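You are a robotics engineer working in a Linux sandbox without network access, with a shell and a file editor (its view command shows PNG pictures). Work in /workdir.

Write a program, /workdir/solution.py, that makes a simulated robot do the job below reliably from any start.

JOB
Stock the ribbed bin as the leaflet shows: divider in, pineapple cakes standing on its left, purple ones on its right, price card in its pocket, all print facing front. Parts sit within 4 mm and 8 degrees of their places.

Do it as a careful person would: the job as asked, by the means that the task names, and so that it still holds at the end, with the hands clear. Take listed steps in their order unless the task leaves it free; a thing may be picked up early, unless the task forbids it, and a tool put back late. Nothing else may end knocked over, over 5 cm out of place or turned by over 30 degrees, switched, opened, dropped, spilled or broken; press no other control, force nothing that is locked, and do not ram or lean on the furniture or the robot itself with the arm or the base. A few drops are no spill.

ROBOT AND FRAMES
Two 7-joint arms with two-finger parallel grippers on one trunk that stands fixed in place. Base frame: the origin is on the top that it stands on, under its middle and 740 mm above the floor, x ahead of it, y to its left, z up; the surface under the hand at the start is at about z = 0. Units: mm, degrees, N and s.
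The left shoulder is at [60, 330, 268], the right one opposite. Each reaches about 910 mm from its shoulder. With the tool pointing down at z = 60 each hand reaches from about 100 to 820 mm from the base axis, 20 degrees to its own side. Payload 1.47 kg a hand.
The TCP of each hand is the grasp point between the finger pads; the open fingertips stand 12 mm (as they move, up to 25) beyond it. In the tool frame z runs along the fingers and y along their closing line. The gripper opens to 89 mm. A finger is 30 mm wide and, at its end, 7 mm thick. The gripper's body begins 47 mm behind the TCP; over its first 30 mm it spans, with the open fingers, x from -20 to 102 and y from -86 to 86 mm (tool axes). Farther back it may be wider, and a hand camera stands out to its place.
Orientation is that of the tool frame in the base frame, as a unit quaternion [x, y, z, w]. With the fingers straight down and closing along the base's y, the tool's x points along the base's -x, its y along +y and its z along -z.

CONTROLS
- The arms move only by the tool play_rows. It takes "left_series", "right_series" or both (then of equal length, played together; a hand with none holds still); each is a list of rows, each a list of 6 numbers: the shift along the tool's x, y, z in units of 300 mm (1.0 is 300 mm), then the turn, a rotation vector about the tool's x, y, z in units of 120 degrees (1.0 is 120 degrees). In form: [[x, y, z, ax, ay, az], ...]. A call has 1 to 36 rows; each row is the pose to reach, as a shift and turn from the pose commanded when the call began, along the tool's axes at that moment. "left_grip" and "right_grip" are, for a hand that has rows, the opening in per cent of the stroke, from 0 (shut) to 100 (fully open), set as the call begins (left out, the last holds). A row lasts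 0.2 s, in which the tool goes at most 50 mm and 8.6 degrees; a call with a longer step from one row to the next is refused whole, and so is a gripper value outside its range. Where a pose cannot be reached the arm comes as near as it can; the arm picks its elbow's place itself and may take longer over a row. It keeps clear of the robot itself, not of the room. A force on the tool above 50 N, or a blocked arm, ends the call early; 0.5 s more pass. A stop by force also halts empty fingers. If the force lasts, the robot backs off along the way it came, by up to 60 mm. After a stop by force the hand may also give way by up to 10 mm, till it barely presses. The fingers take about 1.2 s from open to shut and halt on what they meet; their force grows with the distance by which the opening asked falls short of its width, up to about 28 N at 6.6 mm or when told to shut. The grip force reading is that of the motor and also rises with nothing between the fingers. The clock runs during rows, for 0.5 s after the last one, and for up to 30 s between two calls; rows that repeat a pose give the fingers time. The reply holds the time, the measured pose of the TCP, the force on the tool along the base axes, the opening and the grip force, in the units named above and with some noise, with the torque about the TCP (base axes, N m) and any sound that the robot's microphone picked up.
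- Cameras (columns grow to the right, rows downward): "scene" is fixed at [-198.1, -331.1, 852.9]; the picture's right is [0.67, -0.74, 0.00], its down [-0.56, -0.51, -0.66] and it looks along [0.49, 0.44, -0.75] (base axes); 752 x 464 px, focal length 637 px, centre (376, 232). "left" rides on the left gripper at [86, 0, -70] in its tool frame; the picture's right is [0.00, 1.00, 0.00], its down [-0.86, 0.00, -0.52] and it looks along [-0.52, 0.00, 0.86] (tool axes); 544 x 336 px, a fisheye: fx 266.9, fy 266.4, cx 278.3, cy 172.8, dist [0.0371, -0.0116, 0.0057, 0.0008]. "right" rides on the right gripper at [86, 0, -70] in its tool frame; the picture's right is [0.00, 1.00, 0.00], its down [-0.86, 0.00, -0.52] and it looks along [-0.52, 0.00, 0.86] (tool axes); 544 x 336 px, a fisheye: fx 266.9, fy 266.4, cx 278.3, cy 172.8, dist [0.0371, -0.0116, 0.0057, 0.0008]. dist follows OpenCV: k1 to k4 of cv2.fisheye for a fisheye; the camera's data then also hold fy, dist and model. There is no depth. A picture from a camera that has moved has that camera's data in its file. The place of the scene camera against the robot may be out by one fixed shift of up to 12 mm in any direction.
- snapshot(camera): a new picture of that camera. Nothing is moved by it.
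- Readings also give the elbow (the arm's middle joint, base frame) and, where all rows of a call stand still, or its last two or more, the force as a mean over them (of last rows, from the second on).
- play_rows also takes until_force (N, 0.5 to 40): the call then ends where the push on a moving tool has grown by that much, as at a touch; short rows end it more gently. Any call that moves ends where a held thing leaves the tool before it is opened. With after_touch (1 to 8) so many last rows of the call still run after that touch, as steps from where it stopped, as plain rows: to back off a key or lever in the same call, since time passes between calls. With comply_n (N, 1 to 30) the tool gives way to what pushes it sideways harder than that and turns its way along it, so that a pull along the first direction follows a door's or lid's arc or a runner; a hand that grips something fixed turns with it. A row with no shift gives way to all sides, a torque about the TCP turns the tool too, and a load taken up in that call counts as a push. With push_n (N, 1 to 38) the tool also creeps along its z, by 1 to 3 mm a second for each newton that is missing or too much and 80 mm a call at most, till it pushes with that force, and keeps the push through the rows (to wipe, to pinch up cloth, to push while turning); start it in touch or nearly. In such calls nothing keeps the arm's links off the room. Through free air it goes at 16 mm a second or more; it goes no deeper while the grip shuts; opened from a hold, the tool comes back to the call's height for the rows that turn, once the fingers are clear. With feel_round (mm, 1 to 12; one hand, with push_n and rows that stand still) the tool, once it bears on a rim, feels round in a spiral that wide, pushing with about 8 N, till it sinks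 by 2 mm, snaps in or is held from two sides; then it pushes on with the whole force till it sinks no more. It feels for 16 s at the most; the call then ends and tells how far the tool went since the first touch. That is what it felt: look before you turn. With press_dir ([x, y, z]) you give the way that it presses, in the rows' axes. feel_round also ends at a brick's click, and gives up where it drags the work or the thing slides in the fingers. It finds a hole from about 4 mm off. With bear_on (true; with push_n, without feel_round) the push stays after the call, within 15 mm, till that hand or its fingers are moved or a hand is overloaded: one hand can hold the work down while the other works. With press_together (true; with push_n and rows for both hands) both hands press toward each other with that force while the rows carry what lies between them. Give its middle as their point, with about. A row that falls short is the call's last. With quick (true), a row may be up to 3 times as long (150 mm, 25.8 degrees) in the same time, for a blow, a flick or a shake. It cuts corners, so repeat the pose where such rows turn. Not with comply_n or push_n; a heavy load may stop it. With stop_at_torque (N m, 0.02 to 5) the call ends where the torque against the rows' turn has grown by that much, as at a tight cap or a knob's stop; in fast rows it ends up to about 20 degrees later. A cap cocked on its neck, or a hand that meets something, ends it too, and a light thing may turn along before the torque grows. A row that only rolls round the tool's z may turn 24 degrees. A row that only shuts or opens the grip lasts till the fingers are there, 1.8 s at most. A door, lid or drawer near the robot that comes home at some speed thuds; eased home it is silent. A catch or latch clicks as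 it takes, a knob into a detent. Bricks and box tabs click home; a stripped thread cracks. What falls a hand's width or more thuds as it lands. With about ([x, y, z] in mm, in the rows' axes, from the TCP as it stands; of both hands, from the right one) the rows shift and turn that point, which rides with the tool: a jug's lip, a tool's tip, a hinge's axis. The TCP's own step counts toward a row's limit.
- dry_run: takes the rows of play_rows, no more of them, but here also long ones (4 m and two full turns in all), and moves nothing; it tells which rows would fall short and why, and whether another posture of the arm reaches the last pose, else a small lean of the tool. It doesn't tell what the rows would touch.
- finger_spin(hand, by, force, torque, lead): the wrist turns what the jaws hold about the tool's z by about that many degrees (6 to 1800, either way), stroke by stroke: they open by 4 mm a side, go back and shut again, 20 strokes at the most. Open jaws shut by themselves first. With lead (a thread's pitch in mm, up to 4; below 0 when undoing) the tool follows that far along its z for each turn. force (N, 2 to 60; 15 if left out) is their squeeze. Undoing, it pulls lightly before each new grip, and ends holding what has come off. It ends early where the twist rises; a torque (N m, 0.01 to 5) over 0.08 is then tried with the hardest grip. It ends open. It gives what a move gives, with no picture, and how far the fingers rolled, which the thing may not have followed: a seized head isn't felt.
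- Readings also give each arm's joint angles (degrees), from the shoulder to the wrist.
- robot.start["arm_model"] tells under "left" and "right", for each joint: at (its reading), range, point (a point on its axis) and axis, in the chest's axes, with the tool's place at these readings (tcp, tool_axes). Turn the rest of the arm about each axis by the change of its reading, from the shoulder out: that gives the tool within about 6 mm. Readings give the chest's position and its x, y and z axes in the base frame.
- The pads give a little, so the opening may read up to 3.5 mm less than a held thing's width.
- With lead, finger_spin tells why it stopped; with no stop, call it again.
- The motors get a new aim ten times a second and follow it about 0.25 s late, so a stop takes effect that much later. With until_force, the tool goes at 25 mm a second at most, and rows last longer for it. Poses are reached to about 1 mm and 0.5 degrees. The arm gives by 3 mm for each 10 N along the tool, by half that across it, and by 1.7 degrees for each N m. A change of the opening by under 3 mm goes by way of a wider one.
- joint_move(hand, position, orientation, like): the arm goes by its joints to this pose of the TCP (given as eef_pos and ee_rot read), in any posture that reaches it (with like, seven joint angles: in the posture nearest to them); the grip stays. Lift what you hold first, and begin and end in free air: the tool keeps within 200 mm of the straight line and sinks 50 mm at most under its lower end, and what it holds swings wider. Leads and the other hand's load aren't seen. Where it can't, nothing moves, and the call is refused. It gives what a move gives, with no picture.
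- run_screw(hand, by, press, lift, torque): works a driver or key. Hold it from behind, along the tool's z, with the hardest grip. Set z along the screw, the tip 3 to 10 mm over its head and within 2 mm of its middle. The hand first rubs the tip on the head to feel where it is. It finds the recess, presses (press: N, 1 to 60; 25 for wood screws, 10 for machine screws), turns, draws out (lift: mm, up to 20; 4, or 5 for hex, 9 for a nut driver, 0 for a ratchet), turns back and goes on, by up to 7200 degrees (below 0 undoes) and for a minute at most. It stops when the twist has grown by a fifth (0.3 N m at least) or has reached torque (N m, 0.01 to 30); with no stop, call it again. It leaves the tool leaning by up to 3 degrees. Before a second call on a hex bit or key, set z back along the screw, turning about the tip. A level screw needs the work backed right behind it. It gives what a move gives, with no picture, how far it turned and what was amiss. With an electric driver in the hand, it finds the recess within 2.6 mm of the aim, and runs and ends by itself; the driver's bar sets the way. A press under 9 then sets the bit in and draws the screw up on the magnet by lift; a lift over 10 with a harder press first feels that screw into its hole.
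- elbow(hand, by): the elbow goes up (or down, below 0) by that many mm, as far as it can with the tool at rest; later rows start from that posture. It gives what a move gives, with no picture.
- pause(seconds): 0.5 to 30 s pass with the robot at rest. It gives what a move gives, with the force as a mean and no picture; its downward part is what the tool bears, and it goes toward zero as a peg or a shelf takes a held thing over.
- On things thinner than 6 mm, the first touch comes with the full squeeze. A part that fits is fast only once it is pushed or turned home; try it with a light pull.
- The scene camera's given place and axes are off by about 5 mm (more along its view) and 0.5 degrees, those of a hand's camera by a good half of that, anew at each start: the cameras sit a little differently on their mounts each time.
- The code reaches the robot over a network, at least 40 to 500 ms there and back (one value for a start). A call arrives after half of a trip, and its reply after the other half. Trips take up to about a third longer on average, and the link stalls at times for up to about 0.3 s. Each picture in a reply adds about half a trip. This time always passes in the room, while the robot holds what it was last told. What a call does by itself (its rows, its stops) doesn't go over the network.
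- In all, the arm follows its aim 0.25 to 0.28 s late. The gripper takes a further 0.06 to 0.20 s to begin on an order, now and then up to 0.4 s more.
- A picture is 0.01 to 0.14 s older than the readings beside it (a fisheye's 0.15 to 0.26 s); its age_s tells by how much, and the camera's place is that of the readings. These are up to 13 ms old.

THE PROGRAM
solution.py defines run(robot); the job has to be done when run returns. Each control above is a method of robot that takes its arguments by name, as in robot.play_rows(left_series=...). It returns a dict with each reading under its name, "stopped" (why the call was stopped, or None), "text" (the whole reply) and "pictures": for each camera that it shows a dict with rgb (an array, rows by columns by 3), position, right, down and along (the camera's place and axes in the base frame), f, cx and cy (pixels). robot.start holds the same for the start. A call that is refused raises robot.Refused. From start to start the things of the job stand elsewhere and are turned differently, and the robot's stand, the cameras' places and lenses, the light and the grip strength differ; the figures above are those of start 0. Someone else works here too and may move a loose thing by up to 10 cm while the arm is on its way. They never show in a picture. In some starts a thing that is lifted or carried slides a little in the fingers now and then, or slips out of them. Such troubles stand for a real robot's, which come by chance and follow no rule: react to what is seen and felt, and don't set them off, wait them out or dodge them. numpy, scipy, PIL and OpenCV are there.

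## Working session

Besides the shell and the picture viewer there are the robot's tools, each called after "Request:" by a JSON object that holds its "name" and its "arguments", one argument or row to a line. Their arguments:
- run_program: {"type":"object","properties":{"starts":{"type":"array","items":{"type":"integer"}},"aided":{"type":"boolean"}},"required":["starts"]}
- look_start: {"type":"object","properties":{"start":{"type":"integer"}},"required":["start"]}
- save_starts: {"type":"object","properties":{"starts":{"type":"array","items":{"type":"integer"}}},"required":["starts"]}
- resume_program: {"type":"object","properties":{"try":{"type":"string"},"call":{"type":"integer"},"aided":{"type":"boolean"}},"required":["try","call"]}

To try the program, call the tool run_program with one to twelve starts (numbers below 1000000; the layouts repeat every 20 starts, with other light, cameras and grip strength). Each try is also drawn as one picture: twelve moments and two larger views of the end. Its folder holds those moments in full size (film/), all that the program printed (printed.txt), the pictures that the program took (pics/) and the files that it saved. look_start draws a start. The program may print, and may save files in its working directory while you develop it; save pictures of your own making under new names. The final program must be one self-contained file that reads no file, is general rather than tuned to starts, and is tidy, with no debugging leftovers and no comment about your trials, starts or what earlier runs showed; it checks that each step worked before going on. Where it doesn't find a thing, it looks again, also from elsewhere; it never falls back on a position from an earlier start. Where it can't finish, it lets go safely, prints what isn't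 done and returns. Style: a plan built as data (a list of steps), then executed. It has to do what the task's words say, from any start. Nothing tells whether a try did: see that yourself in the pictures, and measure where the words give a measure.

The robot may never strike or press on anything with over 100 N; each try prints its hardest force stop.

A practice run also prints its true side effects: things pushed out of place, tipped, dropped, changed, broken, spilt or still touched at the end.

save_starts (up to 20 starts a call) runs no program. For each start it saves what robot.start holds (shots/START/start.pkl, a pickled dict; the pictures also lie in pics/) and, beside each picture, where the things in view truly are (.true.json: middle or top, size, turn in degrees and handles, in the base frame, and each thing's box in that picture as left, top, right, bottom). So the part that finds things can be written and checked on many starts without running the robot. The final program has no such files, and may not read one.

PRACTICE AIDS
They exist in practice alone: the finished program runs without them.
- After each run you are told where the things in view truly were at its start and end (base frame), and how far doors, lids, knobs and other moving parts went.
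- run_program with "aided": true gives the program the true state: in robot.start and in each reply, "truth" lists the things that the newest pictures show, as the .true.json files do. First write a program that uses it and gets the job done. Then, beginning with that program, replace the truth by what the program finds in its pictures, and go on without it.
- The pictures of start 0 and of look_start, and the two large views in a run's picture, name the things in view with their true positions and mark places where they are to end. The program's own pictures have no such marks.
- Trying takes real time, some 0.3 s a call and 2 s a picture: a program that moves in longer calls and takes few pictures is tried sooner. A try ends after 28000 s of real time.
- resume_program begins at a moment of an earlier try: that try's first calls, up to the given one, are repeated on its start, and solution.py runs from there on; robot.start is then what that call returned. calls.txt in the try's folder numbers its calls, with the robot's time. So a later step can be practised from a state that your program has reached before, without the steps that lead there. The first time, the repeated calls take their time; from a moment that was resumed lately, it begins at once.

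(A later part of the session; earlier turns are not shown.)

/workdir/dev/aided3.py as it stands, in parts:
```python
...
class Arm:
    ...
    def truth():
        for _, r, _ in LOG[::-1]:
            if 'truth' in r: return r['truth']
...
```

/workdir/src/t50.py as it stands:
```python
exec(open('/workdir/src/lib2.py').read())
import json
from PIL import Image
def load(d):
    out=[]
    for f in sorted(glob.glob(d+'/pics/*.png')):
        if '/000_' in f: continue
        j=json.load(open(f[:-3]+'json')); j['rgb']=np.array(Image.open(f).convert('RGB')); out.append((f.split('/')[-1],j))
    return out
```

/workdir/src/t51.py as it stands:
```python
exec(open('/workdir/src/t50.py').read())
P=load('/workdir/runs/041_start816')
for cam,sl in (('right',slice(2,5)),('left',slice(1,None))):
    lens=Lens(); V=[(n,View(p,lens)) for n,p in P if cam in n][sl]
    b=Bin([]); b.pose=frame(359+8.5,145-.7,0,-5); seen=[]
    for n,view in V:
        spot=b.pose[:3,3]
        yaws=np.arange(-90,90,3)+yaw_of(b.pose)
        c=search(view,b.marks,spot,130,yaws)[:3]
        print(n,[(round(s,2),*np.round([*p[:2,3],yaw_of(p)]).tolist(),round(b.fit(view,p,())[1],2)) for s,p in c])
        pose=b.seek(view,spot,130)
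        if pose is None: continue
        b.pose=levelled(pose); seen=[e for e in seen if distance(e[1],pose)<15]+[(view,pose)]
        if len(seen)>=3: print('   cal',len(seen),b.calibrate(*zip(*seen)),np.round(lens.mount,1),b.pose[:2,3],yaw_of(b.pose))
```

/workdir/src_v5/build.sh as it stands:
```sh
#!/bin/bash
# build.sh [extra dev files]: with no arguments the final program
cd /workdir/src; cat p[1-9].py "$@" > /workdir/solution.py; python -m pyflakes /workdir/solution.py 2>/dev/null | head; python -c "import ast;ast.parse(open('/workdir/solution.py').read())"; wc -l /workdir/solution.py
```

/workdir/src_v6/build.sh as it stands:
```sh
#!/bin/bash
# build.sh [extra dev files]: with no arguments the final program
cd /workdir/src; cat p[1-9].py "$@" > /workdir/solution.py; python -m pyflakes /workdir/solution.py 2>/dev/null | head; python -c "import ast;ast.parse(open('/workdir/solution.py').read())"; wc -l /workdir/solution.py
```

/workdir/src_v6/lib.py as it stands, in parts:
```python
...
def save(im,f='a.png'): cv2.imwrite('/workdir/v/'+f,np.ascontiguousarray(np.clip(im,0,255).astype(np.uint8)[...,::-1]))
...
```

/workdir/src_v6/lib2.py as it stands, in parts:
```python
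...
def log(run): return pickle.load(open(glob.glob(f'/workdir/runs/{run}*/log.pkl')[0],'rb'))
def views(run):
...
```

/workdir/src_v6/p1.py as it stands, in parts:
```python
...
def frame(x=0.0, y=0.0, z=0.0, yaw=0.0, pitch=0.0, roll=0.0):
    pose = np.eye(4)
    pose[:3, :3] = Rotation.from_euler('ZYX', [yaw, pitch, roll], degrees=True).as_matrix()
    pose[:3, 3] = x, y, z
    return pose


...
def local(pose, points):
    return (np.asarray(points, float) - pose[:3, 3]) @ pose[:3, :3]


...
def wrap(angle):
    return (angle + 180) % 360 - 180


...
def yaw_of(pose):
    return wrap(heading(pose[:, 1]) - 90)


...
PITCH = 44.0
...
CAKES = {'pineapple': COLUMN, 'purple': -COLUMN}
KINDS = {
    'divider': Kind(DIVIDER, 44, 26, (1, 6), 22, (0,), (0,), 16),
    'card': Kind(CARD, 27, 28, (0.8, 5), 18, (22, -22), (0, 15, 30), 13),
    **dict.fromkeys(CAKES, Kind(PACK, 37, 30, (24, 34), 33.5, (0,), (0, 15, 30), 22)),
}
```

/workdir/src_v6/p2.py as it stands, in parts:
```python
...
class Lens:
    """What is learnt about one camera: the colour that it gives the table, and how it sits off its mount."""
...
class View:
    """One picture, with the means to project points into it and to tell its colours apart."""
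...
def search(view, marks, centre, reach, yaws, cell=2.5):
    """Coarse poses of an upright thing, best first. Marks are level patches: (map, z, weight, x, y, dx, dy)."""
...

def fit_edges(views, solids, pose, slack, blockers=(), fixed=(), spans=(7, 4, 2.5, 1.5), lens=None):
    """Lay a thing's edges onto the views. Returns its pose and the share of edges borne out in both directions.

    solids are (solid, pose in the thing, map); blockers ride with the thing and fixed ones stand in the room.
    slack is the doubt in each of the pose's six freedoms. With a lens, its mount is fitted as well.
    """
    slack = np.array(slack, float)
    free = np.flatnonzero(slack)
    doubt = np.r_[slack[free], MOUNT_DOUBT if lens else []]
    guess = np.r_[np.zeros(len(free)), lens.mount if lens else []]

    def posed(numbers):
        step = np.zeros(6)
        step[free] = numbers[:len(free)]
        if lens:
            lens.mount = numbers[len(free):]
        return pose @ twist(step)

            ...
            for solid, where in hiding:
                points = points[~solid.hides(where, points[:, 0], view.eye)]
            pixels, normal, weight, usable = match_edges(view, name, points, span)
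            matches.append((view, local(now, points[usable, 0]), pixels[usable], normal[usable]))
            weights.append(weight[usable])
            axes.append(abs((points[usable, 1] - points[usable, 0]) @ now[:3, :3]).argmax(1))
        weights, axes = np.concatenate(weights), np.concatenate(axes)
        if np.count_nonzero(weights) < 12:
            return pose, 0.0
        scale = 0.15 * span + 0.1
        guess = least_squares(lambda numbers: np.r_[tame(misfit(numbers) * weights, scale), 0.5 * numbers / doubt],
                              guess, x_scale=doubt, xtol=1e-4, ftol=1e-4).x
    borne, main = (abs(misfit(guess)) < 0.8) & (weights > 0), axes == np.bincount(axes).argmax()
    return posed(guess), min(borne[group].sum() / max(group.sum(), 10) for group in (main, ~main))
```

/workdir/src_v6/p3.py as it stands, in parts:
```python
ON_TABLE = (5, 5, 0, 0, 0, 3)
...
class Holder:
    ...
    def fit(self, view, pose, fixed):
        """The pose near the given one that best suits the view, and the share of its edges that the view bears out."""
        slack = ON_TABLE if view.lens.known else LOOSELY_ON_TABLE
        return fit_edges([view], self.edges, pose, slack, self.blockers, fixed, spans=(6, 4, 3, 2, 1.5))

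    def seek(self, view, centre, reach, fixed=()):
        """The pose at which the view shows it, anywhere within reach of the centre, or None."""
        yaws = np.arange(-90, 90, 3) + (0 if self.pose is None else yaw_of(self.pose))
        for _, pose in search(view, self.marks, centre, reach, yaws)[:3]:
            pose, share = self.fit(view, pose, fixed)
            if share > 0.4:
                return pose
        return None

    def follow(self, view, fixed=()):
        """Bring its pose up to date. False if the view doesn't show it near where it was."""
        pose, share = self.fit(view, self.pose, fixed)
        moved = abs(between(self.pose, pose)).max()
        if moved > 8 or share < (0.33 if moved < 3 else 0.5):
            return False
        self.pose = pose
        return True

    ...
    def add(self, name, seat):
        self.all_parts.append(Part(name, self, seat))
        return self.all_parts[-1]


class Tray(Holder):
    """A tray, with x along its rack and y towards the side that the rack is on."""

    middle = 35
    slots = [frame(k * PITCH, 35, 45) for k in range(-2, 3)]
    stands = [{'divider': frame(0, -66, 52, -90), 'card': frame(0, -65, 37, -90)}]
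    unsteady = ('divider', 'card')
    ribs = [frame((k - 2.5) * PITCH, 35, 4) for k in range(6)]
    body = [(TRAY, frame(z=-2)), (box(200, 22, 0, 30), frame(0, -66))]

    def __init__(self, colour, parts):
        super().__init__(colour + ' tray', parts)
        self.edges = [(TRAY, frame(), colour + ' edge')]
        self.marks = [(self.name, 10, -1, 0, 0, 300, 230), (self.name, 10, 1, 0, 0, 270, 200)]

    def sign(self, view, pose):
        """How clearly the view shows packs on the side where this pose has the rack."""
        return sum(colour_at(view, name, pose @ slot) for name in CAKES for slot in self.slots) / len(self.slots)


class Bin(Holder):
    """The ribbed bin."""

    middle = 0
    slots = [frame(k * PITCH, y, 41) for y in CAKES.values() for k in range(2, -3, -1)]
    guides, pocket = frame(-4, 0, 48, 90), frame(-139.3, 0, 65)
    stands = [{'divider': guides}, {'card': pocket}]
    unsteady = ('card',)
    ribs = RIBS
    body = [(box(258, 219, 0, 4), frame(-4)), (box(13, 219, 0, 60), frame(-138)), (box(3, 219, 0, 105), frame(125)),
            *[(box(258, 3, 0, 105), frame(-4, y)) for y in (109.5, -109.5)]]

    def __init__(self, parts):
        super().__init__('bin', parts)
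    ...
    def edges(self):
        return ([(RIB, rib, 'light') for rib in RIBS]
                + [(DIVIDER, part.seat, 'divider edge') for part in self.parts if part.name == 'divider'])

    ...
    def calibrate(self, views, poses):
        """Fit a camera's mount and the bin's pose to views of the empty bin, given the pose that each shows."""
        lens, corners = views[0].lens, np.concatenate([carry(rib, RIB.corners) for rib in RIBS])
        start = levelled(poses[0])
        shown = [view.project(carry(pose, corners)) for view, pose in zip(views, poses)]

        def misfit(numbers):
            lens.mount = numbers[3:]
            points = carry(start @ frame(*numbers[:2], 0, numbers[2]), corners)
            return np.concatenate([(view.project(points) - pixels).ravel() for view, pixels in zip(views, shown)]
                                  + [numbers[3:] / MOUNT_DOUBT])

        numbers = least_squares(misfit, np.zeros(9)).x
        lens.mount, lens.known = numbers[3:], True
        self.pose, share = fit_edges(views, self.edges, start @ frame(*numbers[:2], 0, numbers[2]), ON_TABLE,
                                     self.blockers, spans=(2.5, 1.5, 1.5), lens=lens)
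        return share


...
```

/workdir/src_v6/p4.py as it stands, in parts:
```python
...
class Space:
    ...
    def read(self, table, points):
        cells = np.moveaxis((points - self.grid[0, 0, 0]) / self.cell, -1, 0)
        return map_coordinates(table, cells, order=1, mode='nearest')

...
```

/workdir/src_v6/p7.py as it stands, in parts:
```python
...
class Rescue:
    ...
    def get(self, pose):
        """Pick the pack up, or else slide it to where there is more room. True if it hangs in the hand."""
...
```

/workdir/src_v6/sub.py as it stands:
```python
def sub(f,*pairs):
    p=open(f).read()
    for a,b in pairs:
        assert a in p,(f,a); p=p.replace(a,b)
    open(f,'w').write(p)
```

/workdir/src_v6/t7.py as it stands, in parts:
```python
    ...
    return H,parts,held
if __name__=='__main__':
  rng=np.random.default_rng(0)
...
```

```bash
cd /workdir/src && df -h /workdir | tail -1 && cat > mkbin.py <<'E'
"""Views of the bin with its true pose, from logs (aided) and from the survey of plain runs."""
exec(open('/workdir/src/t50.py').read())
out=[]
for f in sorted(glob.glob('/workdir/runs/*/log.pkl')):
    run=f.split('/')[-2]
    if int(run[:3])<17 or run[:3]=='040': continue
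    L=pickle.load(open(f,'rb')); T=None; firsts={}
    for k,(name,tag,kw,r) in enumerate(L):
        for t in r.get('truth',[]) or []:
            if 'ribbed' in t['name']: T=t
        if name=='snapshot':
            c=kw['camera']; p=r['pictures'][c]
            if c not in firsts: firsts[c]=View(p,Lens()).lens.table
            if ('calibrate' in tag or tag.startswith('locate')) and T and k<90:
                ok,buf=cv2.imencode('.png',p['rgb']); q={a:b for a,b in p.items() if a!='rgb'}; q['png']=buf
                out.append(dict(run=run,k=k,tag=tag,cam=c,pic=q,table=firsts[c],truth=(T['centre'][:2],T['yaw'])))
print(len(out),len({o['run'] for o in out}),len({o['run'][4:] for o in out}))
TB={810:(262,82,-82),811:(230,38,-76),812:(314,105,-87),813:(359,-42,-86),814:(258,164,-95),815:(279,190,-102),816:(359,145,-95),817:(363,202,-99),818:(338,152,108),819:(300,2,-75)}
for s,(x,y,a) in TB.items():
    P=load(f'/workdir/runs/041_start{s}')
    for c,sl in (('right',slice(1,5)),('left',slice(1,6 if s==816 else 4))):
        Q=[(n,p) for n,p in P if c in n]; table=View(Q[0][1],Lens()).lens.table
        for n,p in Q[sl]:
            q={a_:b for a_,b in p.items() if a_!='rgb'}; q['png']=cv2.imencode('.png',p['rgb'])[1]
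            out.append(dict(run=f'041_start{s}',k=int(n[:3]),tag='locate' if (c=='right' and n==Q[1][0]) else 'calibrate',cam=c,pic=q,table=table,truth=([x,y],a)))
pickle.dump(out,open('/workdir/dev/binviews.pkl','wb')); print(len(out)); print(out[0]['truth'])
E
time python mkbin.py
```

```text
/dev/vda        252G  8.6G   73G  11% /
611 85 68
683
([356.0, 127.0], -95.0)
real	0m46.278s
user	0m39.628s
sys	0m3.445s
```

```bash
cd /workdir/src && cat > t52.py <<'E'
import os; os.environ['OMP_NUM_THREADS']=os.environ['OPENBLAS_NUM_THREADS']='1'
exec(open('/workdir/src/t50.py').read()); cv2.setNumThreads(1)
src=open('p2.py').read(); src=src[src.index('def fit_edges'):].replace("    return posed(guess), min(","    global LAST; LAST=(int(borne[main].sum()),int(main.sum()),int(borne[~main].sum()),int((~main).sum()))\n    return posed(guess), min(")
exec(src)
D=pickle.load(open('/workdir/dev/binviews.pkl','rb'))
def mk(o):
    p=dict(o['pic']); p['rgb']=cv2.imdecode(p['png'],1); v=View(p,Lens(o['table']))
    return v, frame(*o['truth'][0],0,o['truth'][1]+90)@frame(8.5)
def one(i):
    global LAST
    o=D[i]; v,T=mk(o); b=Bin([])
    spot=np.array([330,80]) if o['tag'].startswith('locate') else T[:2,3]
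    c=search(v,b.marks,spot,170 if o['tag'].startswith('locate') else 130,np.arange(-90,90,3))[:3]
    r=dict(i=i,coarse=[(s,local(T,p[:3,3])[:2].round(),wrap(2*(yaw_of(p)-yaw_of(T)))/2) for s,p in c],fits=[])
    for x in (0,PITCH,-PITCH):
        LAST=None; p,s=b.fit(v,T@frame(x),()); r['fits'].append((s,LAST,local(T,p[:3,3]).round(1)))
    return r
if __name__=='__main__':
    from multiprocessing import Pool
    R=Pool(2).map(one,range(len(D)),8); pickle.dump(R,open('/tmp/r52.pkl','wb'))
E
time python t52.py; python - <<'E'
import pickle,numpy as np
R=pickle.load(open('/tmp/r52.pkl','rb')); D=pickle.load(open('/workdir/dev/binviews.pkl','rb'))
print('coarse wrong')
for r in R:
    o=D[r['i']]
    if np.linalg.norm(r['coarse'][0][1])>15: print(o['run'],o['k'],o['tag'][:9],o['cam'],[(round(float(s),2),*p.tolist()) for s,p,a in r['coarse'][:2]],[(round(float(s),2),l) for s,l,p in r['fits']])
for tag in('locate','calib'):
    Q=[r for r in R if tag in D[r['i']]['tag'][:6]]
    s=np.array([[f[0] for f in r['fits']] for r in Q]); print(tag,len(Q),'true share',np.percentile(s[:,0],[0,1,5,50]).round(2),'lead',np.percentile(s[:,0]-s[:,1:].max(1),[0,1,5,25,50]).round(2))
    n=np.array([[ (f[1][0]+f[1][2]) if f[1] else 0 for f in r['fits']] for r in Q]); print('   count ratio',np.percentile(n[:,0]/np.maximum(n[:,1:].max(1),1),[0,1,5,25,50]).round(2))
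E
```

```text
coarse wrong
018_start403 31 calibrate left [(0.33, 45.0, 1.0), (0.3, 2.0, 0.0)] [(0.84, (305, 364, 58, 67)), (0.74, (287, 384, 53, 72)), (0.77, (265, 342, 47, 61))]
018_start403 37 calibrate left [(0.34, 45.0, -2.0), (0.3, 2.0, 0.0)] [(0.84, (308, 368, 59, 68)), (0.68, (260, 384, 53, 72)), (0.76, (268, 350, 47, 62))]
032_start703 11 calibrate right [(0.37, 45.0, 1.0), (0.36, 45.0, 1.0)] [(0.79, (296, 368, 54, 68)), (0.65, (268, 384, 47, 72)), (0.64, (251, 352, 41, 64))]
032_start703 40 calibrate left [(0.37, 43.0, 0.0), (0.34, -2.0, -0.0)] [(0.78, (298, 384, 61, 72)), (0.67, (245, 368, 51, 68)), (0.66, (242, 366, 50, 66))]
036_start723 33 calibrate left [(0.38, 45.0, 1.0), (0.36, 0.0, 0.0)] [(0.85, (312, 366, 59, 67)), (0.75, (288, 384, 57, 72)), (0.78, (269, 345, 48, 61))]
041_start813 48 calibrate left [(0.31, 45.0, -3.0), (0.28, 45.0, -3.0)] [(0.82, (301, 368, 63, 68)), (0.71, (273, 384, 56, 72)), (0.75, (265, 351, 51, 62))]
041_start816 46 calibrate left [(0.34, 43.0, -1.0), (0.32, 0.0, 0.0)] [(0.84, (309, 368, 57, 68)), (0.72, (292, 384, 52, 72)), (0.72, (271, 351, 46, 64))]
locate 101 true share [0.56 0.57 0.61 0.74] lead [0.01 0.01 0.02 0.06 0.08]
   count ratio [1.04 1.05 1.06 1.09 1.14]
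calib 582 true share [0.66 0.69 0.73 0.81] lead [-0.04  0.01  0.03  0.07  0.09]
   count ratio [1.01 1.07 1.09 1.13 1.15]
real	2m38.183s
user	4m54.125s
sys	0m14.370s
```

```bash
cd /workdir/src && python - <<'E'
from sub import sub
sub('p2.py',
('''"""Lay a thing's edges onto the views. Returns its pose and the share of edges borne out in both directions.

    solids are''','''"""Lay a thing's edges onto the views. Returns its pose, and the share and number of edge points borne out.

    The share is the lesser of those along and across the main direction of the edges.
    solids are'''),
("            return pose, 0.0\n","            return pose, 0.0, 0\n"),
("    return posed(guess), min(borne[group].sum() / max(group.sum(), 10) for group in (main, ~main))",
 "    return posed(guess), min(borne[group].sum() / max(group.sum(), 10) for group in (main, ~main)), borne.sum()"))
sub('p3.py',
('''"""The pose near the given one that best suits the view, and the share of its edges that the view bears out."""''',
 '''"""The pose near the given one that best suits the view, and how far the view bears it out."""'''),
('''            pose, share = self.fit(view, pose, fixed)
            if share > 0.4:''','''            fits = [self.fit(view, pose @ frame(shift), fixed) for shift in self.lookalikes]
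            pose, share, _ = max(fits, key=itemgetter(2))
            if share > 0.4:'''),
("        pose, share = self.fit(view, self.pose, fixed)","        pose, share, _ = self.fit(view, self.pose, fixed)"),
("    middle = 35\n","    middle = 35\n    lookalikes = (0,)\n"),
("    middle = 0\n","    middle = 0\n    lookalikes = (0, PITCH, -PITCH)     # shifts along its length after which it looks much the same\n"),
('''        self.pose, share = fit_edges(views, self.edges, start @ frame(*numbers[:2], 0, numbers[2]), ON_TABLE,
                                     self.blockers, spans=(2.5, 1.5, 1.5), lens=lens)''',
'''        self.pose, share, _ = fit_edges(views, self.edges, start @ frame(*numbers[:2], 0, numbers[2]), ON_TABLE,
                                        self.blockers, spans=(2.5, 1.5, 1.5), lens=lens)'''))
E
grep -n "fit_edges\|\.fit(" p[1-9].py; ./build.sh
cat > mkfull.py <<'E'
"""Views of the part-filled bin with the truth."""
exec(open('/workdir/src/t50.py').read())
out=[]
for f in sorted(glob.glob('/workdir/runs/*/log.pkl')):
    run=f.split('/')[-2]
    if int(run[:3])<22 or run[:3]=='040': continue
    L=pickle.load(open(f,'rb')); firsts={}; last=None; n=0
    for k,(name,tag,kw,r) in enumerate(L):
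        if 'left_eef_pos' in r: last=r
        if name=='snapshot':
            c=kw['camera']; p=r['pictures'][c]
            if c not in firsts: firsts[c]=View(p,Lens()).lens.table
            T=[t for t in r.get('truth') or [] if 'ribbed' in t['name']]
            if not T or k<70: continue
            if 'bring' in tag: n+=1
            if 'locate' in tag or ('bring' in tag and n%4==int(run[-1])%4):
                q={a:b for a,b in p.items() if a!='rgb'}; q['png']=cv2.imencode('.png',p['rgb'])[1]
                out.append(dict(run=run,k=k,tag=tag,cam=c,pic=q,table=firsts[c],truth=(T[0]['centre'][:2],T[0]['yaw']),all=r['truth'],tcp=last[c+'_eef_pos']))
pickle.dump(out,open('/workdir/dev/fullviews.pkl','wb')); print(len(out),Counter(o['tag'] for o in out)); print(out[0]['all'][:3])
E
time python mkfull.py
```

```text
p2.py:171:def fit_edges(views, solids, pose, slack, blockers=(), fixed=(), spans=(7, 4, 2.5, 1.5), lens=None):
p3.py:53:        return fit_edges([view], self.edges, pose, slack, self.blockers, fixed, spans=(6, 4, 3, 2, 1.5))
p3.py:59:            fits = [self.fit(view, pose @ frame(shift), fixed) for shift in self.lookalikes]
p3.py:67:        pose, share, _ = self.fit(view, self.pose, fixed)
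p3.py:197:        self.pose, share, _ = fit_edges(views, self.edges, start @ frame(*numbers[:2], 0, numbers[2]), ON_TABLE,
1660 /workdir/solution.py
219 Counter({'_place.place.bring.look': 56, 'place.bring.look': 55, '_place.place.locate.look_from.look': 32, 'locate.look_from.look': 32, '_hover.hover.review.study.locate.look_from.look': 18, 'study.locate.look_from.look': 8, '_place.place.bring.locate.look_from.look': 8, '_dropping.place.locate.look_from.look': 3, '_hover.hover.study.locate.look_from.look': 3, 'find.look_round.locate.look_from.look': 2, 'review.study.locate.look_from.look': 2})
[{'name': 'ribbed cake bin', 'centre': [279.0, 83.0, 53.0], 'size': [220.0, 271.0, 105.0], 'yaw': -81.0, 'tilt': 0, 'foot_top_z': [0.0, 105.0]}, {'name': 'bin divider', 'centre': [284.0, 84.0, 48.0], 'size': [3.0, 252.0, 88.0], 'yaw': -81.0, 'tilt': 0, 'foot_top_z': [4.0, 92.0]}, {'name': 'sleeved price card', 'centre': [285.0, -245.0, 37.0], 'size': [90.0, 2.0, 54.0], 'yaw': -180.0, 'tilt': 2, 'foot_top_z': [10.0, 64.0]}]
real	0m27.018s
user	0m23.182s
sys	0m2.268s
```

```bash
cd /workdir/src && cat > t53.py <<'E'
import os; os.environ['OMP_NUM_THREADS']=os.environ['OPENBLAS_NUM_THREADS']='1'
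exec(open('/workdir/src/t50.py').read()); cv2.setNumThreads(1)
D=pickle.load(open('/workdir/dev/fullviews.pkl','rb'))
def mk(o):
    p=dict(o['pic']); p['rgb']=cv2.imdecode(p['png'],1); v=View(p,Lens(o['table']))
    T=frame(*o['truth'][0],0,o['truth'][1]+90)@frame(8.5); parts=[]; b=Bin(parts); b.pose=T; fixed=[]
    for t in o['all']:
        n=next((k for k in ('divider','card','pineapple','purple') if k in t['name']),None)
        if not n: continue
        q=local(T,t['centre'])
        if q[2]>110 and t['tilt']<20: fixed.append((KINDS[n].solid,frame(*t['centre'],t['yaw']+(180 if n=='divider' else 90))))
        elif abs(q[0])<145 and abs(q[1])<80 and t['tilt']<10 and q[2]<70:
            b.add(n,Bin.guides if n=='divider' else Bin.pocket if n=='card' else min(Bin.slots,key=lambda s:np.linalg.norm(s[:3,3]-q)))
    return v,b,T,fixed
def one(i):
    o=D[i]; v,b,T,fixed=mk(o)
    c=search(v,b.marks,T[:2,3],170,np.arange(-90,90,3)+yaw_of(T))[0]
    p=b.seek(v,T[:2,3],170,fixed)
    return dict(i=i,n=len(b.parts),held=len(fixed),coarse=local(T,c[1][:3,3])[:2].round(),seek=None if p is None else local(T,p[:3,3])[:2].round(),fits=[b.fit(v,T@frame(x),fixed)[1:] for x in b.lookalikes])
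if __name__=='__main__':
    from multiprocessing import Pool
    R=Pool(2).map(one,range(len(D)),4); pickle.dump(R,open('/tmp/r53.pkl','wb'))
    for key in('locate','bring.look'):
        Q=[r for r in R if key in D[r['i']]['tag']]
        ratio=lambda r:r['fits'][0][1]/max(r['fits'][1][1],r['fits'][2][1],1)
        print(key,len(Q),'count ratio',np.percentile([ratio(r) for r in Q],[0,1,5,25,50]).round(2),'alias share',np.percentile([max(r['fits'][1][0],r['fits'][2][0]) for r in Q],[5,25,50,75,100]).round(2))
        for r in Q:
            if ratio(r)<1.03 or r['seek'] is None or np.linalg.norm(r['seek'])>12 or np.linalg.norm(r['coarse'])>12: o=D[r['i']]; print('  ',o['run'],o['k'],r['n'],r['held'],r['coarse'],r['seek'],[(round(float(a),2),int(b)) for a,b in r['fits']])
E
time python t53.py
```

```text
locate 108 count ratio [0.   0.06 0.93 1.09 1.15] alias share [0.19 0.38 0.5  0.6  0.75]
   022_start410 158 1 0 [93. -2.] [ 4. -1.] [(0.5, 291), (0.4, 246), (0.31, 201)]
   022_start410 161 1 0 [154.  46.] None [(0.27, 163), (0.23, 137), (0.14, 115)]
   026_start621 262 1 0 [-2. -0.] None [(0.29, 192), (0.33, 190), (0.22, 140)]
   026_start621 265 1 0 [-0.  2.] None [(0.25, 142), (0.17, 135), (0.13, 87)]
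   026_start624 187 1 0 [45.  2.] None [(0.36, 246), (0.29, 220), (0.28, 188)]
   026_start624 388 1 0 [5. 3.] None [(0.33, 217), (0.3, 188), (0.27, 171)]
   026_start624 391 1 0 [144. 116.] None [(0.16, 92), (0.16, 86), (0.07, 57)]
   026_start624 444 1 0 [5. 3.] None [(0.35, 227), (0.32, 193), (0.28, 173)]
   026_start624 447 1 0 [144. 116.] None [(0.19, 93), (0.11, 75), (0.07, 53)]
   026_start624 532 1 0 [5. 3.] None [(0.33, 210), (0.3, 180), (0.26, 160)]
   026_start624 535 1 0 [144. 116.] None [(0.21, 98), (0.19, 97), (0.11, 61)]
   026_start624 588 1 0 [5. 3.] None [(0.32, 209), (0.3, 183), (0.25, 155)]
   026_start624 591 1 0 [144. 116.] None [(0.2, 95), (0.18, 89), (0.11, 53)]
   026_start624 644 1 0 [5. 3.] None [(0.35, 220), (0.33, 193), (0.28, 166)]
   026_start624 647 1 0 [144. 116.] None [(0.21, 102), (0.2, 97), (0.07, 47)]
   026_start624 702 1 0 [45.  2.] None [(0.34, 208), (0.25, 182), (0.24, 148)]
   026_start624 752 1 0 [45.  2.] None [(0.31, 200), (0.24, 173), (0.22, 143)]
   026_start628 135 0 0 [77.  6.] None [(0.62, 38), (0.37, 46), (0.62, 38)]
   026_start628 138 0 0 [-2. -0.] [43.  1.] [(0.46, 218), (0.5, 232), (0.38, 175)]
   026_start628 141 0 0 [162. -56.] None [(0.0, 0), (0.0, 0), (0.0, 0)]
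   026_start628 144 0 0 [83.  4.] None [(0.29, 97), (0.27, 106), (0.21, 59)]
   026_start633 456 1 0 [41.  7.] [-3.  6.] [(0.45, 222), (0.37, 209), (0.32, 166)]
   026_start633 469 1 0 [-5.  5.] None [(0.38, 218), (0.35, 205), (0.31, 153)]
   027_start628 171 1 0 [-46.  36.] None [(0.36, 107), (0.32, 80), (0.38, 116)]
   027_start641 434 1 0 [45.  1.] None [(0.45, 141), (0.4, 147), (0.39, 103)]
   027_start646 363 1 0 [89.  8.] None [(0.48, 129), (0.37, 125), (0.35, 71)]
   027_start649 166 1 0 [-2.  3.] None [(0.33, 194), (0.27, 153), (0.26, 130)]
   027_start649 345 1 0 [ 135. -170.] None [(0.0, 0), (0.0, 0), (0.0, 0)]
   036_start641 210 1 0 [43.  1.] [-1.  2.] [(0.48, 228), (0.45, 214), (0.44, 178)]
   036_start641 358 1 0 [43.  1.] [42.  3.] [(0.47, 162), (0.44, 167), (0.4, 123)]
   036_start641 495 1 0 [-2. -0.] [-0.  0.] [(0.4, 285), (0.47, 285), (0.36, 237)]
   036_start723 192 1 0 [-46.  12.] [ 4. 10.] [(0.53, 54), (0.48, 46), (0.52, 58)]
bring.look 111 count ratio [0.   0.   0.99 1.12 1.16] alias share [0.23 0.34 0.48 0.59 0.84]
   027_start624 169 1 0 [  66. -162.] None [(0.0, 0), (0.0, 0), (0.0, 0)]
   027_start624 331 1 0 [90.  4.] None [(0.38, 208), (0.34, 184), (0.29, 164)]
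   027_start624 496 1 0 [-3.  2.] None [(0.28, 181), (0.2, 140), (0.28, 147)]
   027_start628 402 1 0 [0. 0.] None [(0.37, 176), (0.27, 132), (0.35, 160)]
   027_start628 461 1 0 [65.  1.] None [(0.31, 147), (0.26, 125), (0.26, 126)]
   027_start641 74 0 1 [-0.  2.] [-43.   3.] [(0.75, 294), (0.7, 238), (0.7, 297)]
   027_start646 412 1 0 [ 2. -3.] None [(0.4, 210), (0.3, 150), (0.33, 177)]
   027_start646 466 1 0 [-2.  0.] None [(0.3, 180), (0.18, 127), (0.27, 148)]
   027_start649 74 0 1 [-43.   2.] [-44.   2.] [(0.83, 302), (0.84, 249), (0.77, 305)]
   027_start649 424 1 1 [-2.  1.] None [(0.29, 154), (0.23, 117), (0.23, 126)]
   031_start657 144 1 1 [  5. -30.] [-44.   1.] [(0.87, 212), (0.63, 173), (0.62, 173)]
   032_start701 244 1 0 [2. 0.] None [(0.37, 193), (0.27, 126), (0.33, 162)]
   032_start703 271 1 1 [-2. -0.] None [(0.35, 199), (0.27, 136), (0.23, 136)]
   032_start705 289 1 0 [-2. -0.] None [(0.35, 172), (0.25, 130), (0.34, 164)]
   032_start706 262 1 0 [ 2. -3.] None [(0.35, 204), (0.29, 169), (0.33, 178)]
   032_start707 305 1 1 [0. 0.] None [(0.38, 204), (0.35, 155), (0.33, 185)]
   032_start709 247 1 0 [ 2. -3.] None [(0.36, 190), (0.29, 130), (0.32, 158)]
   035_start710 224 1 0 [-1. -5.] None [(0.38, 175), (0.23, 125), (0.28, 139)]
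   035_start712 271 1 0 [ 2. -0.] None [(0.27, 142), (0.25, 111), (0.25, 115)]
   035_start713 270 1 1 [-5.  3.] None [(0.36, 207), (0.3, 144), (0.29, 167)]
   035_start715 160 1 0 [41.  1.] [-5.  1.] [(0.4, 200), (0.33, 175), (0.29, 161)]
   035_start716 254 1 0 [ 3. -2.] None [(0.28, 139), (0.23, 103), (0.25, 115)]
   035_start717 281 1 1 [-3.  2.] None [(0.37, 213), (0.28, 156), (0.28, 167)]
   036_start624 337 1 0 [45.  5.] None [(0.39, 211), (0.34, 180), (0.29, 166)]
   036_start624 430 1 0 [ 0. -2.] None [(0.36, 202), (0.29, 141), (0.34, 179)]
   036_start638 231 1 0 [-95. 210.] None [(0.0, 0), (0.0, 0), (0.0, 0)]
   036_start638 317 1 0 [-4. -4.] None [(0.24, 124), (0.2, 90), (0.24, 116)]
   036_start641 76 0 1 [-0.  2.] [-43.   3.] [(0.71, 296), (0.7, 241), (0.66, 298)]
   036_start641 146 1 0 [-32.  -5.] None [(0.15, 34), (0.12, 30), (0.13, 40)]
   036_start641 235 1 0 [150. 176.] None [(0.0, 0), (0.0, 0), (0.0, 0)]
   036_start641 307 1 0 [ 181. -150.] None [(0.0, 0), (0.0, 0), (0.0, 0)]
   036_start641 436 1 0 [40.  1.] None [(0.3, 148), (0.29, 124), (0.24, 112)]
   036_start723 413 1 0 [ 0. -2.] None [(0.39, 197), (0.3, 141), (0.35, 167)]
   036_start723 458 1 1 [-3.  2.] None [(0.36, 202), (0.27, 134), (0.3, 171)]
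real	3m47.256s
user	7m12.344s
sys	0m4.646s
```

```bash
cd /workdir/src && python - <<'E'
import pickle
D=pickle.load(open('/workdir/dev/fullviews.pkl','rb'))
for o in D:
    if (o['run'],o['k']) in(('035_start717',281),('036_start641',76)):
        print(o['tcp']); [print('  ',t) for t in o['all']]
E
```

```text
[234.7, 200.5, 188.3]
   {'name': 'ribbed cake bin', 'centre': [367.0, 202.0, 53.0], 'size': [220.0, 271.0, 105.0], 'yaw': -99.0, 'tilt': 0, 'foot_top_z': [0.0, 105.0]}
   {'name': 'bin divider', 'centre': [371.0, 201.0, 48.0], 'size': [3.0, 252.0, 88.0], 'yaw': -99.0, 'tilt': 0, 'foot_top_z': [4.0, 92.0]}
   {'name': 'sleeved price card', 'centre': [238.0, 222.0, 158.0], 'size': [90.0, 2.0, 54.0], 'yaw': -99.0, 'tilt': 0, 'foot_top_z': [131.0, 185.0]}
   {'name': 'purple yam cake pack', 'centre': [325.0, 152.0, 41.0], 'size': [96.0, 74.0, 30.0], 'yaw': -99.0, 'tilt': 84, 'foot_top_z': [3.0, 80.0]}
   {'name': 'pineapple cake pack', 'centre': [385.0, 254.0, 41.0], 'size': [96.0, 74.0, 30.0], 'yaw': -99.0, 'tilt': 86, 'foot_top_z': [3.0, 79.0]}
   {'name': 'pineapple cake pack', 'centre': [297.0, 269.0, 41.0], 'size': [96.0, 74.0, 30.0], 'yaw': -99.0, 'tilt': 90, 'foot_top_z': [4.0, 78.0]}
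   {'name': 'purple yam cake pack', 'centre': [281.0, 160.0, 41.0], 'size': [96.0, 74.0, 30.0], 'yaw': -99.0, 'tilt': 90, 'foot_top_z': [4.0, 78.0]}
   {'name': 'pineapple cake pack', 'centre': [342.0, 261.0, 41.0], 'size': [96.0, 74.0, 30.0], 'yaw': -99.0, 'tilt': 88, 'foot_top_z': [4.0, 78.0]}
   {'name': 'purple yam cake pack', 'centre': [412.0, 141.0, 41.0], 'size': [96.0, 74.0, 30.0], 'yaw': -99.0, 'tilt': 87, 'foot_top_z': [3.0, 79.0]}
   {'name': 'pineapple cake pack', 'centre': [472.0, 240.0, 41.0], 'size': [96.0, 74.0, 30.0], 'yaw': -99.0, 'tilt': 87, 'foot_top_z': [3.0, 79.0]}
   {'name': 'purple yam cake pack', 'centre': [455.0, 132.0, 41.0], 'size': [96.0, 74.0, 30.0], 'yaw': -99.0, 'tilt': 87, 'foot_top_z': [3.0, 79.0]}
   {'name': 'pineapple cake pack', 'centre': [429.0, 248.0, 41.0], 'size': [96.0, 74.0, 30.0], 'yaw': -99.0, 'tilt': 87, 'foot_top_z': [3.0, 79.0]}
   {'name': 'purple yam cake pack', 'centre': [366.0, 148.0, 41.0], 'size': [96.0, 74.0, 30.0], 'yaw': -99.0, 'tilt': 92, 'foot_top_z': [3.0, 79.0]}
   {'name': 'brown cake tray', 'centre': [385.0, 460.0, 23.0], 'size': [200.0, 270.0, 46.0], 'yaw': -90.0, 'tilt': 0, 'foot_top_z': [0.0, 46.0]}
   {'name': 'blue cake tray', 'centre': [385.0, -79.0, 23.0], 'size': [200.0, 270.0, 46.0], 'yaw': -90.0, 'tilt': 0, 'foot_top_z': [0.0, 46.0]}
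   {'name': 'cake display leaflet', 'centre': [632.0, 170.0, 133.0], 'size': [420.0, 193.0, 265.0], 'yaw': -91.0, 'tilt': 0, 'foot_top_z': [0.0, 265.0]}
[360.5, 127.1, 199.7]
   {'name': 'ribbed cake bin', 'centre': [356.0, 127.0, 53.0], 'size': [220.0, 271.0, 105.0], 'yaw': -95.0, 'tilt': 0, 'foot_top_z': [0.0, 105.0]}
   {'name': 'bin divider', 'centre': [361.0, 127.0, 174.0], 'size': [3.0, 252.0, 88.0], 'yaw': -95.0, 'tilt': 0, 'foot_top_z': [130.0, 218.0]}
   {'name': 'sleeved price card', 'centre': [385.0, -195.0, 37.0], 'size': [90.0, 2.0, 54.0], 'yaw': -180.0, 'tilt': 2, 'foot_top_z': [10.0, 64.0]}
   {'name': 'purple yam cake pack', 'centre': [289.0, 407.0, 45.0], 'size': [96.0, 74.0, 30.0], 'yaw': -93.0, 'tilt': 90, 'foot_top_z': [8.0, 82.0]}
   {'name': 'pineapple cake pack', 'centre': [333.0, 405.0, 45.0], 'size': [96.0, 74.0, 30.0], 'yaw': -93.0, 'tilt': 90, 'foot_top_z': [8.0, 82.0]}
   {'name': 'pineapple cake pack', 'centre': [377.0, 403.0, 45.0], 'size': [96.0, 74.0, 30.0], 'yaw': 87.0, 'tilt': 90, 'foot_top_z': [8.0, 82.0]}
   {'name': 'purple yam cake pack', 'centre': [421.0, 401.0, 45.0], 'size': [96.0, 74.0, 30.0], 'yaw': -93.0, 'tilt': 90, 'foot_top_z': [8.0, 82.0]}
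   {'name': 'pineapple cake pack', 'centre': [465.0, 399.0, 45.0], 'size': [96.0, 74.0, 30.0], 'yaw': -93.0, 'tilt': 90, 'foot_top_z': [8.0, 82.0]}
   {'name': 'purple yam cake pack', 'centre': [297.0, -95.0, 45.0], 'size': [96.0, 74.0, 30.0], 'yaw': 90.0, 'tilt': 90, 'foot_top_z': [8.0, 82.0]}
   {'name': 'pineapple cake pack', 'centre': [341.0, -95.0, 45.0], 'size': [96.0, 74.0, 30.0], 'yaw': -90.0, 'tilt': 90, 'foot_top_z': [8.0, 82.0]}
   {'name': 'purple yam cake pack', 'centre': [385.0, -95.0, 45.0], 'size': [96.0, 74.0, 30.0], 'yaw': -90.0, 'tilt': 90, 'foot_top_z': [8.0, 82.0]}
   {'name': 'pineapple cake pack', 'centre': [429.0, -95.0, 45.0], 'size': [96.0, 74.0, 30.0], 'yaw': -90.0, 'tilt': 90, 'foot_top_z': [8.0, 82.0]}
   {'name': 'purple yam cake pack', 'centre': [473.0, -95.0, 45.0], 'size': [96.0, 74.0, 30.0], 'yaw': -90.0, 'tilt': 90, 'foot_top_z': [8.0, 82.0]}
   {'name': 'cake display leaflet', 'centre': [626.0, 140.0, 133.0], 'size': [420.0, 193.0, 265.0], 'yaw': -90.0, 'tilt': 0, 'foot_top_z': [0.0, 265.0]}
   {'name': 'blue cake tray', 'centre': [385.0, -130.0, 23.0], 'size': [200.0, 270.0, 46.0], 'yaw': -90.0, 'tilt': 0, 'foot_top_z': [0.0, 46.0]}
   {'name': 'brown cake tray', 'centre': [379.0, 438.0, 23.0], 'size': [200.0, 270.0, 46.0], 'yaw': -93.0, 'tilt': 0, 'foot_top_z': [0.0, 46.0]}
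```

```bash
cd /workdir/src && cat > t53.py <<'E'
import os; os.environ['OMP_NUM_THREADS']=os.environ['OPENBLAS_NUM_THREADS']='1'
exec(open('/workdir/src/t50.py').read()); cv2.setNumThreads(1)
D=pickle.load(open('/workdir/dev/fullviews.pkl','rb'))
def mk(o):
    p=dict(o['pic']); p['rgb']=cv2.imdecode(p['png'],1); v=View(p,Lens(o['table']))
    T=frame(*o['truth'][0],0,o['truth'][1]+90)@frame(8.5); parts=[]; b=Bin(parts); b.pose=T; fixed=[]
    for t in o['all']:
        n=next((k for k in ('divider','card','pineapple','purple') if k in t['name']),None)
        if not n: continue
        q=local(T,t['centre']); tilt=abs(t['tilt']-90*(n in CAKES))
        if q[2]>110 and tilt<25: fixed.append((KINDS[n].solid,frame(*t['centre'],t['yaw']+(180 if n=='divider' else 90))))
        elif abs(q[0])<145 and abs(q[1])<80 and tilt<15 and q[2]<70:
            b.add(n,Bin.guides if n=='divider' else Bin.pocket if n=='card' else min(Bin.slots,key=lambda s:np.linalg.norm(s[:3,3]-q)))
    return v,b,T,fixed
E
cat > t54.py <<'E'
exec(open('/workdir/src/t53.py').read())
src=open('p2.py').read(); src=src[src.index('def fit_edges'):].replace("    return posed(guess), min(","    global LAST; LAST=(int(borne.sum()),len(borne))\n    return posed(guess), min(")
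exec(src)
def one(i):
    global LAST
    o=D[i]; v,b,T,fixed=mk(o)
    c=search(v,b.marks,T[:2,3],170,np.arange(-90,90,3)+yaw_of(T))[0]; fits=[]
    for x in (0,44,-44,88,-88):
        LAST=(0,0); p,s,_=b.fit(v,T@frame(x),fixed); fits.append((round(float(s),2),*LAST))
    return dict(i=i,n=len(b.parts),held=len(fixed),coarse=local(T,c[1][:3,3])[:2].round(),fits=fits)
from multiprocessing import Pool
pickle.dump(Pool(2).map(one,range(len(D)),4),open('/tmp/r54.pkl','wb'))
E
time python t54.py; cat > t55.py <<'E'
import pickle,numpy as np
R=pickle.load(open('/tmp/r54.pkl','rb')); D=pickle.load(open('/workdir/dev/fullviews.pkl','rb'))
R0=[dict(fits=[(f[0],f[1][0]+f[1][2],f[1][1]+f[1][3]) for f in r['fits']]) for r in pickle.load(open('/tmp/r52.pkl','rb'))]
sets={'empty':R0,**{k:[r for r in R if k in D[r['i']]['tag'] and r['fits'][0][0]>.38 and r['fits'][0][1]>80] for k in('locate','bring.look')}}
for lam in(0,.3,.5,1):
    for k,Q in sets.items():
        sc=np.array([[f[1]-lam*(f[2]-f[1]) for f in r['fits'][:3]] for r in Q]); lead=sc[:,0]-sc[:,1:].max(1)
        print(lam,k,len(Q),np.sort(lead)[:8].round(),np.median(lead))
for r in R:
    o=D[r['i']]
    if 'locate' in o['tag'] and (np.linalg.norm(r['coarse'])>12 or r['fits'][0][0]<.45): print(o['run'],o['k'],r['n'],r['held'],r['coarse'],r['fits'][:3])
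E
python t55.py
```

```text
0 empty 683 [ 2 13 16 16 17 17 19 19] 47.0
0 locate 94 [-14   1   2   4   5   7  10  13] 43.5
0 bring.look 101 [-11  -9  -3  -3  -3  -2  -1   0] 23.0
0.3 empty 683 [ 9. 17. 21. 22. 23. 25. 25. 27.] 57.10000000000002
0.3 locate 94 [-18.  11.  12.  16.  19.  20.  22.  24.] 59.349999999999994
0.3 bring.look 101 [ 1.  6.  7.  8.  8. 12. 14. 15.] 41.0
0.5 empty 683 [13. 20. 23. 24. 26. 26. 28. 28.] 63.5
0.5 locate 94 [-21.  16.  20.  20.  23.  24.  28.  30.] 68.5
0.5 bring.look 101 [ 9. 14. 16. 16. 16. 22. 23. 24.] 47.5
1 empty 683 [24 24 26 28 29 32 32 32] 80.0
1 locate 94 [-28  20  21  24  25  26  28  28] 84.5
1 bring.look 101 [27 29 30 33 34 34 36 40] 68.0
022_start410 158 1 1 [93. -2.] [(0.68, 237, 329), (0.54, 196, 359), (0.44, 147, 330)]
022_start410 161 1 1 [154.  46.] [(0.36, 102, 278), (0.26, 82, 316), (0.06, 51, 251)]
026_start621 262 7 1 [-2. -0.] [(0.33, 109, 239), (0.38, 100, 237), (0.26, 69, 218)]
026_start621 265 7 1 [-0.  2.] [(0.37, 66, 156), (0.24, 63, 215), (0.04, 14, 112)]
026_start624 388 7 1 [5. 3.] [(0.42, 139, 255), (0.36, 106, 239), (0.32, 102, 254)]
026_start624 391 7 1 [5. 1.] [(0.3, 53, 176), (0.22, 49, 195), (0.05, 29, 179)]
026_start624 447 7 1 [5. 3.] [(0.35, 63, 180), (0.24, 57, 198), (0.05, 15, 181)]
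026_start624 532 7 1 [5. 3.] [(0.43, 135, 244), (0.36, 105, 230), (0.35, 100, 243)]
026_start624 535 7 1 [5. 3.] [(0.35, 59, 167), (0.25, 55, 194), (0.03, 21, 170)]
026_start624 588 7 1 [5. 3.] [(0.39, 128, 246), (0.33, 99, 229), (0.3, 93, 249)]
026_start624 591 7 1 [5. 1.] [(0.32, 55, 169), (0.25, 52, 199), (0.06, 19, 184)]
026_start624 647 7 1 [5. 3.] [(0.31, 60, 190), (0.22, 55, 205), (0.04, 24, 185)]
026_start628 135 0 0 [77.  6.] [(0.62, 38, 59), (0.37, 46, 122), (0.62, 38, 59)]
026_start628 141 0 0 [162. -56.] [(0.0, 0, 0), (0.0, 0, 0), (0.0, 0, 0)]
026_start628 144 0 0 [83.  4.] [(0.29, 97, 318), (0.27, 106, 376), (0.21, 59, 265)]
027_start628 171 4 0 [-46.  36.] [(0.48, 97, 173), (0.45, 77, 154), (0.4, 93, 209)]
027_start641 434 10 0 [43. -1.] [(0.54, 128, 204), (0.49, 127, 240), (0.54, 99, 170)]
027_start649 166 3 1 [-2.  3.] [(0.38, 113, 239), (0.33, 105, 284), (0.3, 65, 196)]
027_start649 345 9 0 [ 108. -187.] [(0.0, 0, 0), (0.0, 0, 0), (0.0, 0, 0)]
036_start641 210 5 0 [43.  1.] [(0.56, 221, 342), (0.51, 198, 364), (0.58, 176, 277)]
036_start641 358 8 0 [43.  1.] [(0.53, 145, 229), (0.5, 143, 256), (0.51, 114, 195)]
036_start723 192 4 0 [ 1. 15.] [(0.66, 42, 61), (0.6, 37, 56), (0.5, 37, 62)]
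real	2m33.246s
user	4m50.313s
sys	0m4.743s
```

```bash
cd /workdir/src && python - <<'E'
from sub import sub
sub('p2.py',
('''"""Lay a thing's edges onto the views. Returns its pose, and the share and number of edge points borne out.

    The share is the lesser of those along and across the main direction of the edges.
    solids are''','''"""Lay a thing's edges onto the views. Returns its pose and two measures of how well the views bear it out.

    These are the share of edge points borne out in both directions, and by how many they outnumber the others.
    solids are'''),
("    return posed(guess), min(borne[group].sum() / max(group.sum(), 10) for group in (main, ~main)), borne.sum()",
 "    share = min(borne[group].sum() / max(group.sum(), 10) for group in (main, ~main))\n    return posed(guess), share, borne.sum() - (~borne).sum()"),
("            return pose, 0.0, 0\n","            return pose, 0.0, -np.inf\n"))
sub('p3.py',("    lookalikes = (0, PITCH, -PITCH)     # shifts along its length after which it looks much the same\n",
"    lookalikes = PITCH * np.arange(-2, 3)       # shifts along its length after which it looks much the same\n"))
E
./build.sh; cat > t56.py <<'E'
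exec(open('/workdir/src/t53.py').read())
def one(i):
    o=D[i]; v,b,T,fixed=mk(o); t=time.process_time()
    p=b.seek(v,T[:2,3]+[30,-40],170,fixed)
    return o['run'],o['k'],o['tag'][-22:],len(b.parts),None if p is None else local(T,p[:3,3])[:2].round(),round(time.process_time()-t,1)
from multiprocessing import Pool
R=Pool(2).map(one,[i for i,o in enumerate(D) if 'locate' in o['tag']],4)
print(len(R),'none',sum(r[4] is None for r in R),'time',np.median([r[5] for r in R])); [print(r) for r in R if r[4] is not None and np.linalg.norm(r[4])>10]
ims=[mk(o)[0].picture['rgb'] for o in D if (o['run'],o['k']) in (('026_start628',138),('026_start621',262),('036_start641',358),('026_start624',588))]
Image.fromarray(np.vstack([np.hstack(ims[:2]),np.hstack(ims[2:])])).save('/tmp/a.png')
E
time python t56.py
```

```text
1661 /workdir/solution.py
108 none 13 time 1.5
('026_start628', 138, '.locate.look_from.look', 0, array([43.,  1.]), 0.6)
('027_start628', 171, '.locate.look_from.look', 4, array([44., -2.]), 1.8)
real	1m24.500s
user	2m38.408s
sys	0m2.478s
```

View /tmp/a.png

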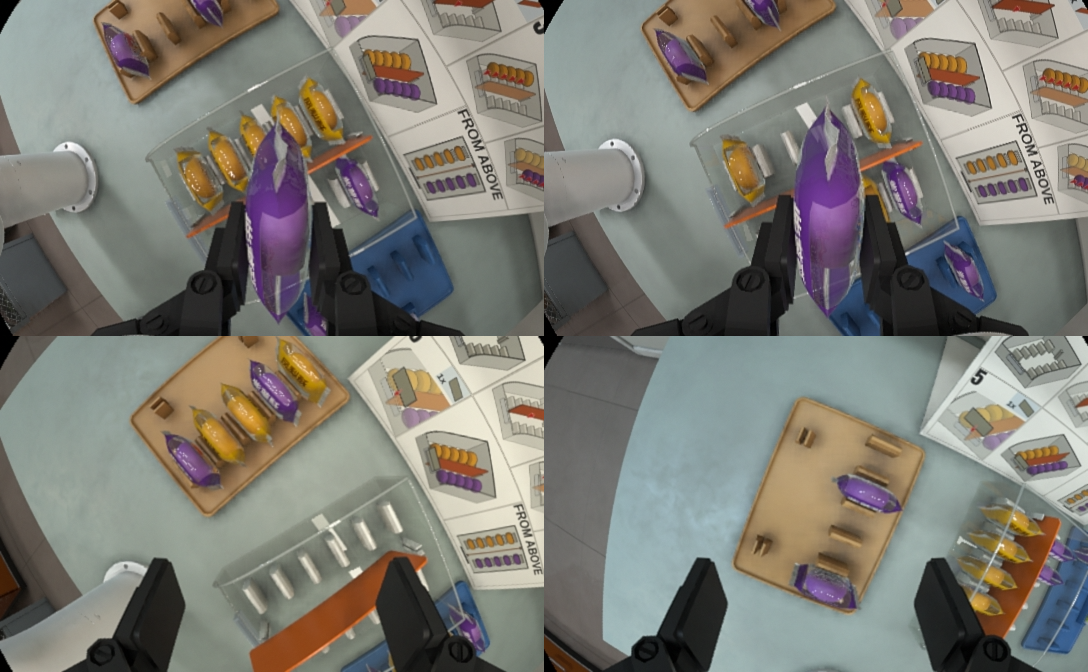

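```bash
cd /workdir/src && python t51.py | cut -c1-150 | grep cal; cat > t57.py <<'E'
exec(open('/workdir/src/t53.py').read())
D=pickle.load(open('/workdir/dev/binviews.pkl','rb'))
def one(i):
    o=D[i]; p=dict(o['pic']); p['rgb']=cv2.imdecode(p['png'],1); v=View(p,Lens(o['table'])); T=frame(*o['truth'][0],0,o['truth'][1]+90)@frame(8.5); b=Bin([])
    loc=o['tag'].startswith('locate')
    p=b.seek(v,np.array([330,80]) if loc else T[:2,3],170 if loc else 130)
    return o['run'],o['k'],None if p is None else local(T,p[:3,3])[:2].round()
from multiprocessing import Pool
R=Pool(2).map(one,range(len(D)),4)
print(len(R),'none',sum(r[2] is None for r in R)); [print(r) for r in R if r[2] is not None and np.linalg.norm(r[2])>10]
E
time python t57.py
```

```text
   cal 3 0.8085501858736059 [ 1.5  0.1 -0.5  0.1  0.2 -0.1] [366.84308145 145.06161516] -4.692933274640836
   cal 3 0.8325123152709359 [-1.4  0.2 -5.8 -0.2 -0.  -0. ] [366.28303835 144.69805338] -4.47431282431495
   cal 4 0.8389513108614233 [-1.2  0.2 -5.7 -0.1 -0.1  0.2] [366.36898159 144.88683452] -4.726233285333024
   cal 5 0.8584070796460177 [-1.   0.4 -5.8 -0.1 -0.1  0.2] [366.35805741 144.89804652] -4.738432142224525
   cal 6 0.8402948402948403 [-1.   0.4 -5.9 -0.1 -0.1  0.2] [366.37040704 144.94376422] -4.771599278424276
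   cal 7 0.8390557939914163 [-1.2  0.3 -5.8 -0.1 -0.1  0.3] [366.36841727 144.91251235] -4.797219811016134
   cal 8 0.8435754189944135 [-1.1  0.3 -5.8 -0.1 -0.1  0.3] [366.37801117 144.89556377] -4.799298921241217
   cal 9 0.845514950166113 [-1.1  0.3 -5.9 -0.1 -0.1  0.3] [366.3833191  144.94337971] -4.829303955299167
   cal 10 0.8528974739970282 [-1.1  0.4 -5.9 -0.1 -0.1  0.3] [366.36465462 144.91390786] -4.8232562767157106
683 none 0
real	3m9.882s
user	6m11.735s
sys	0m0.505s
```

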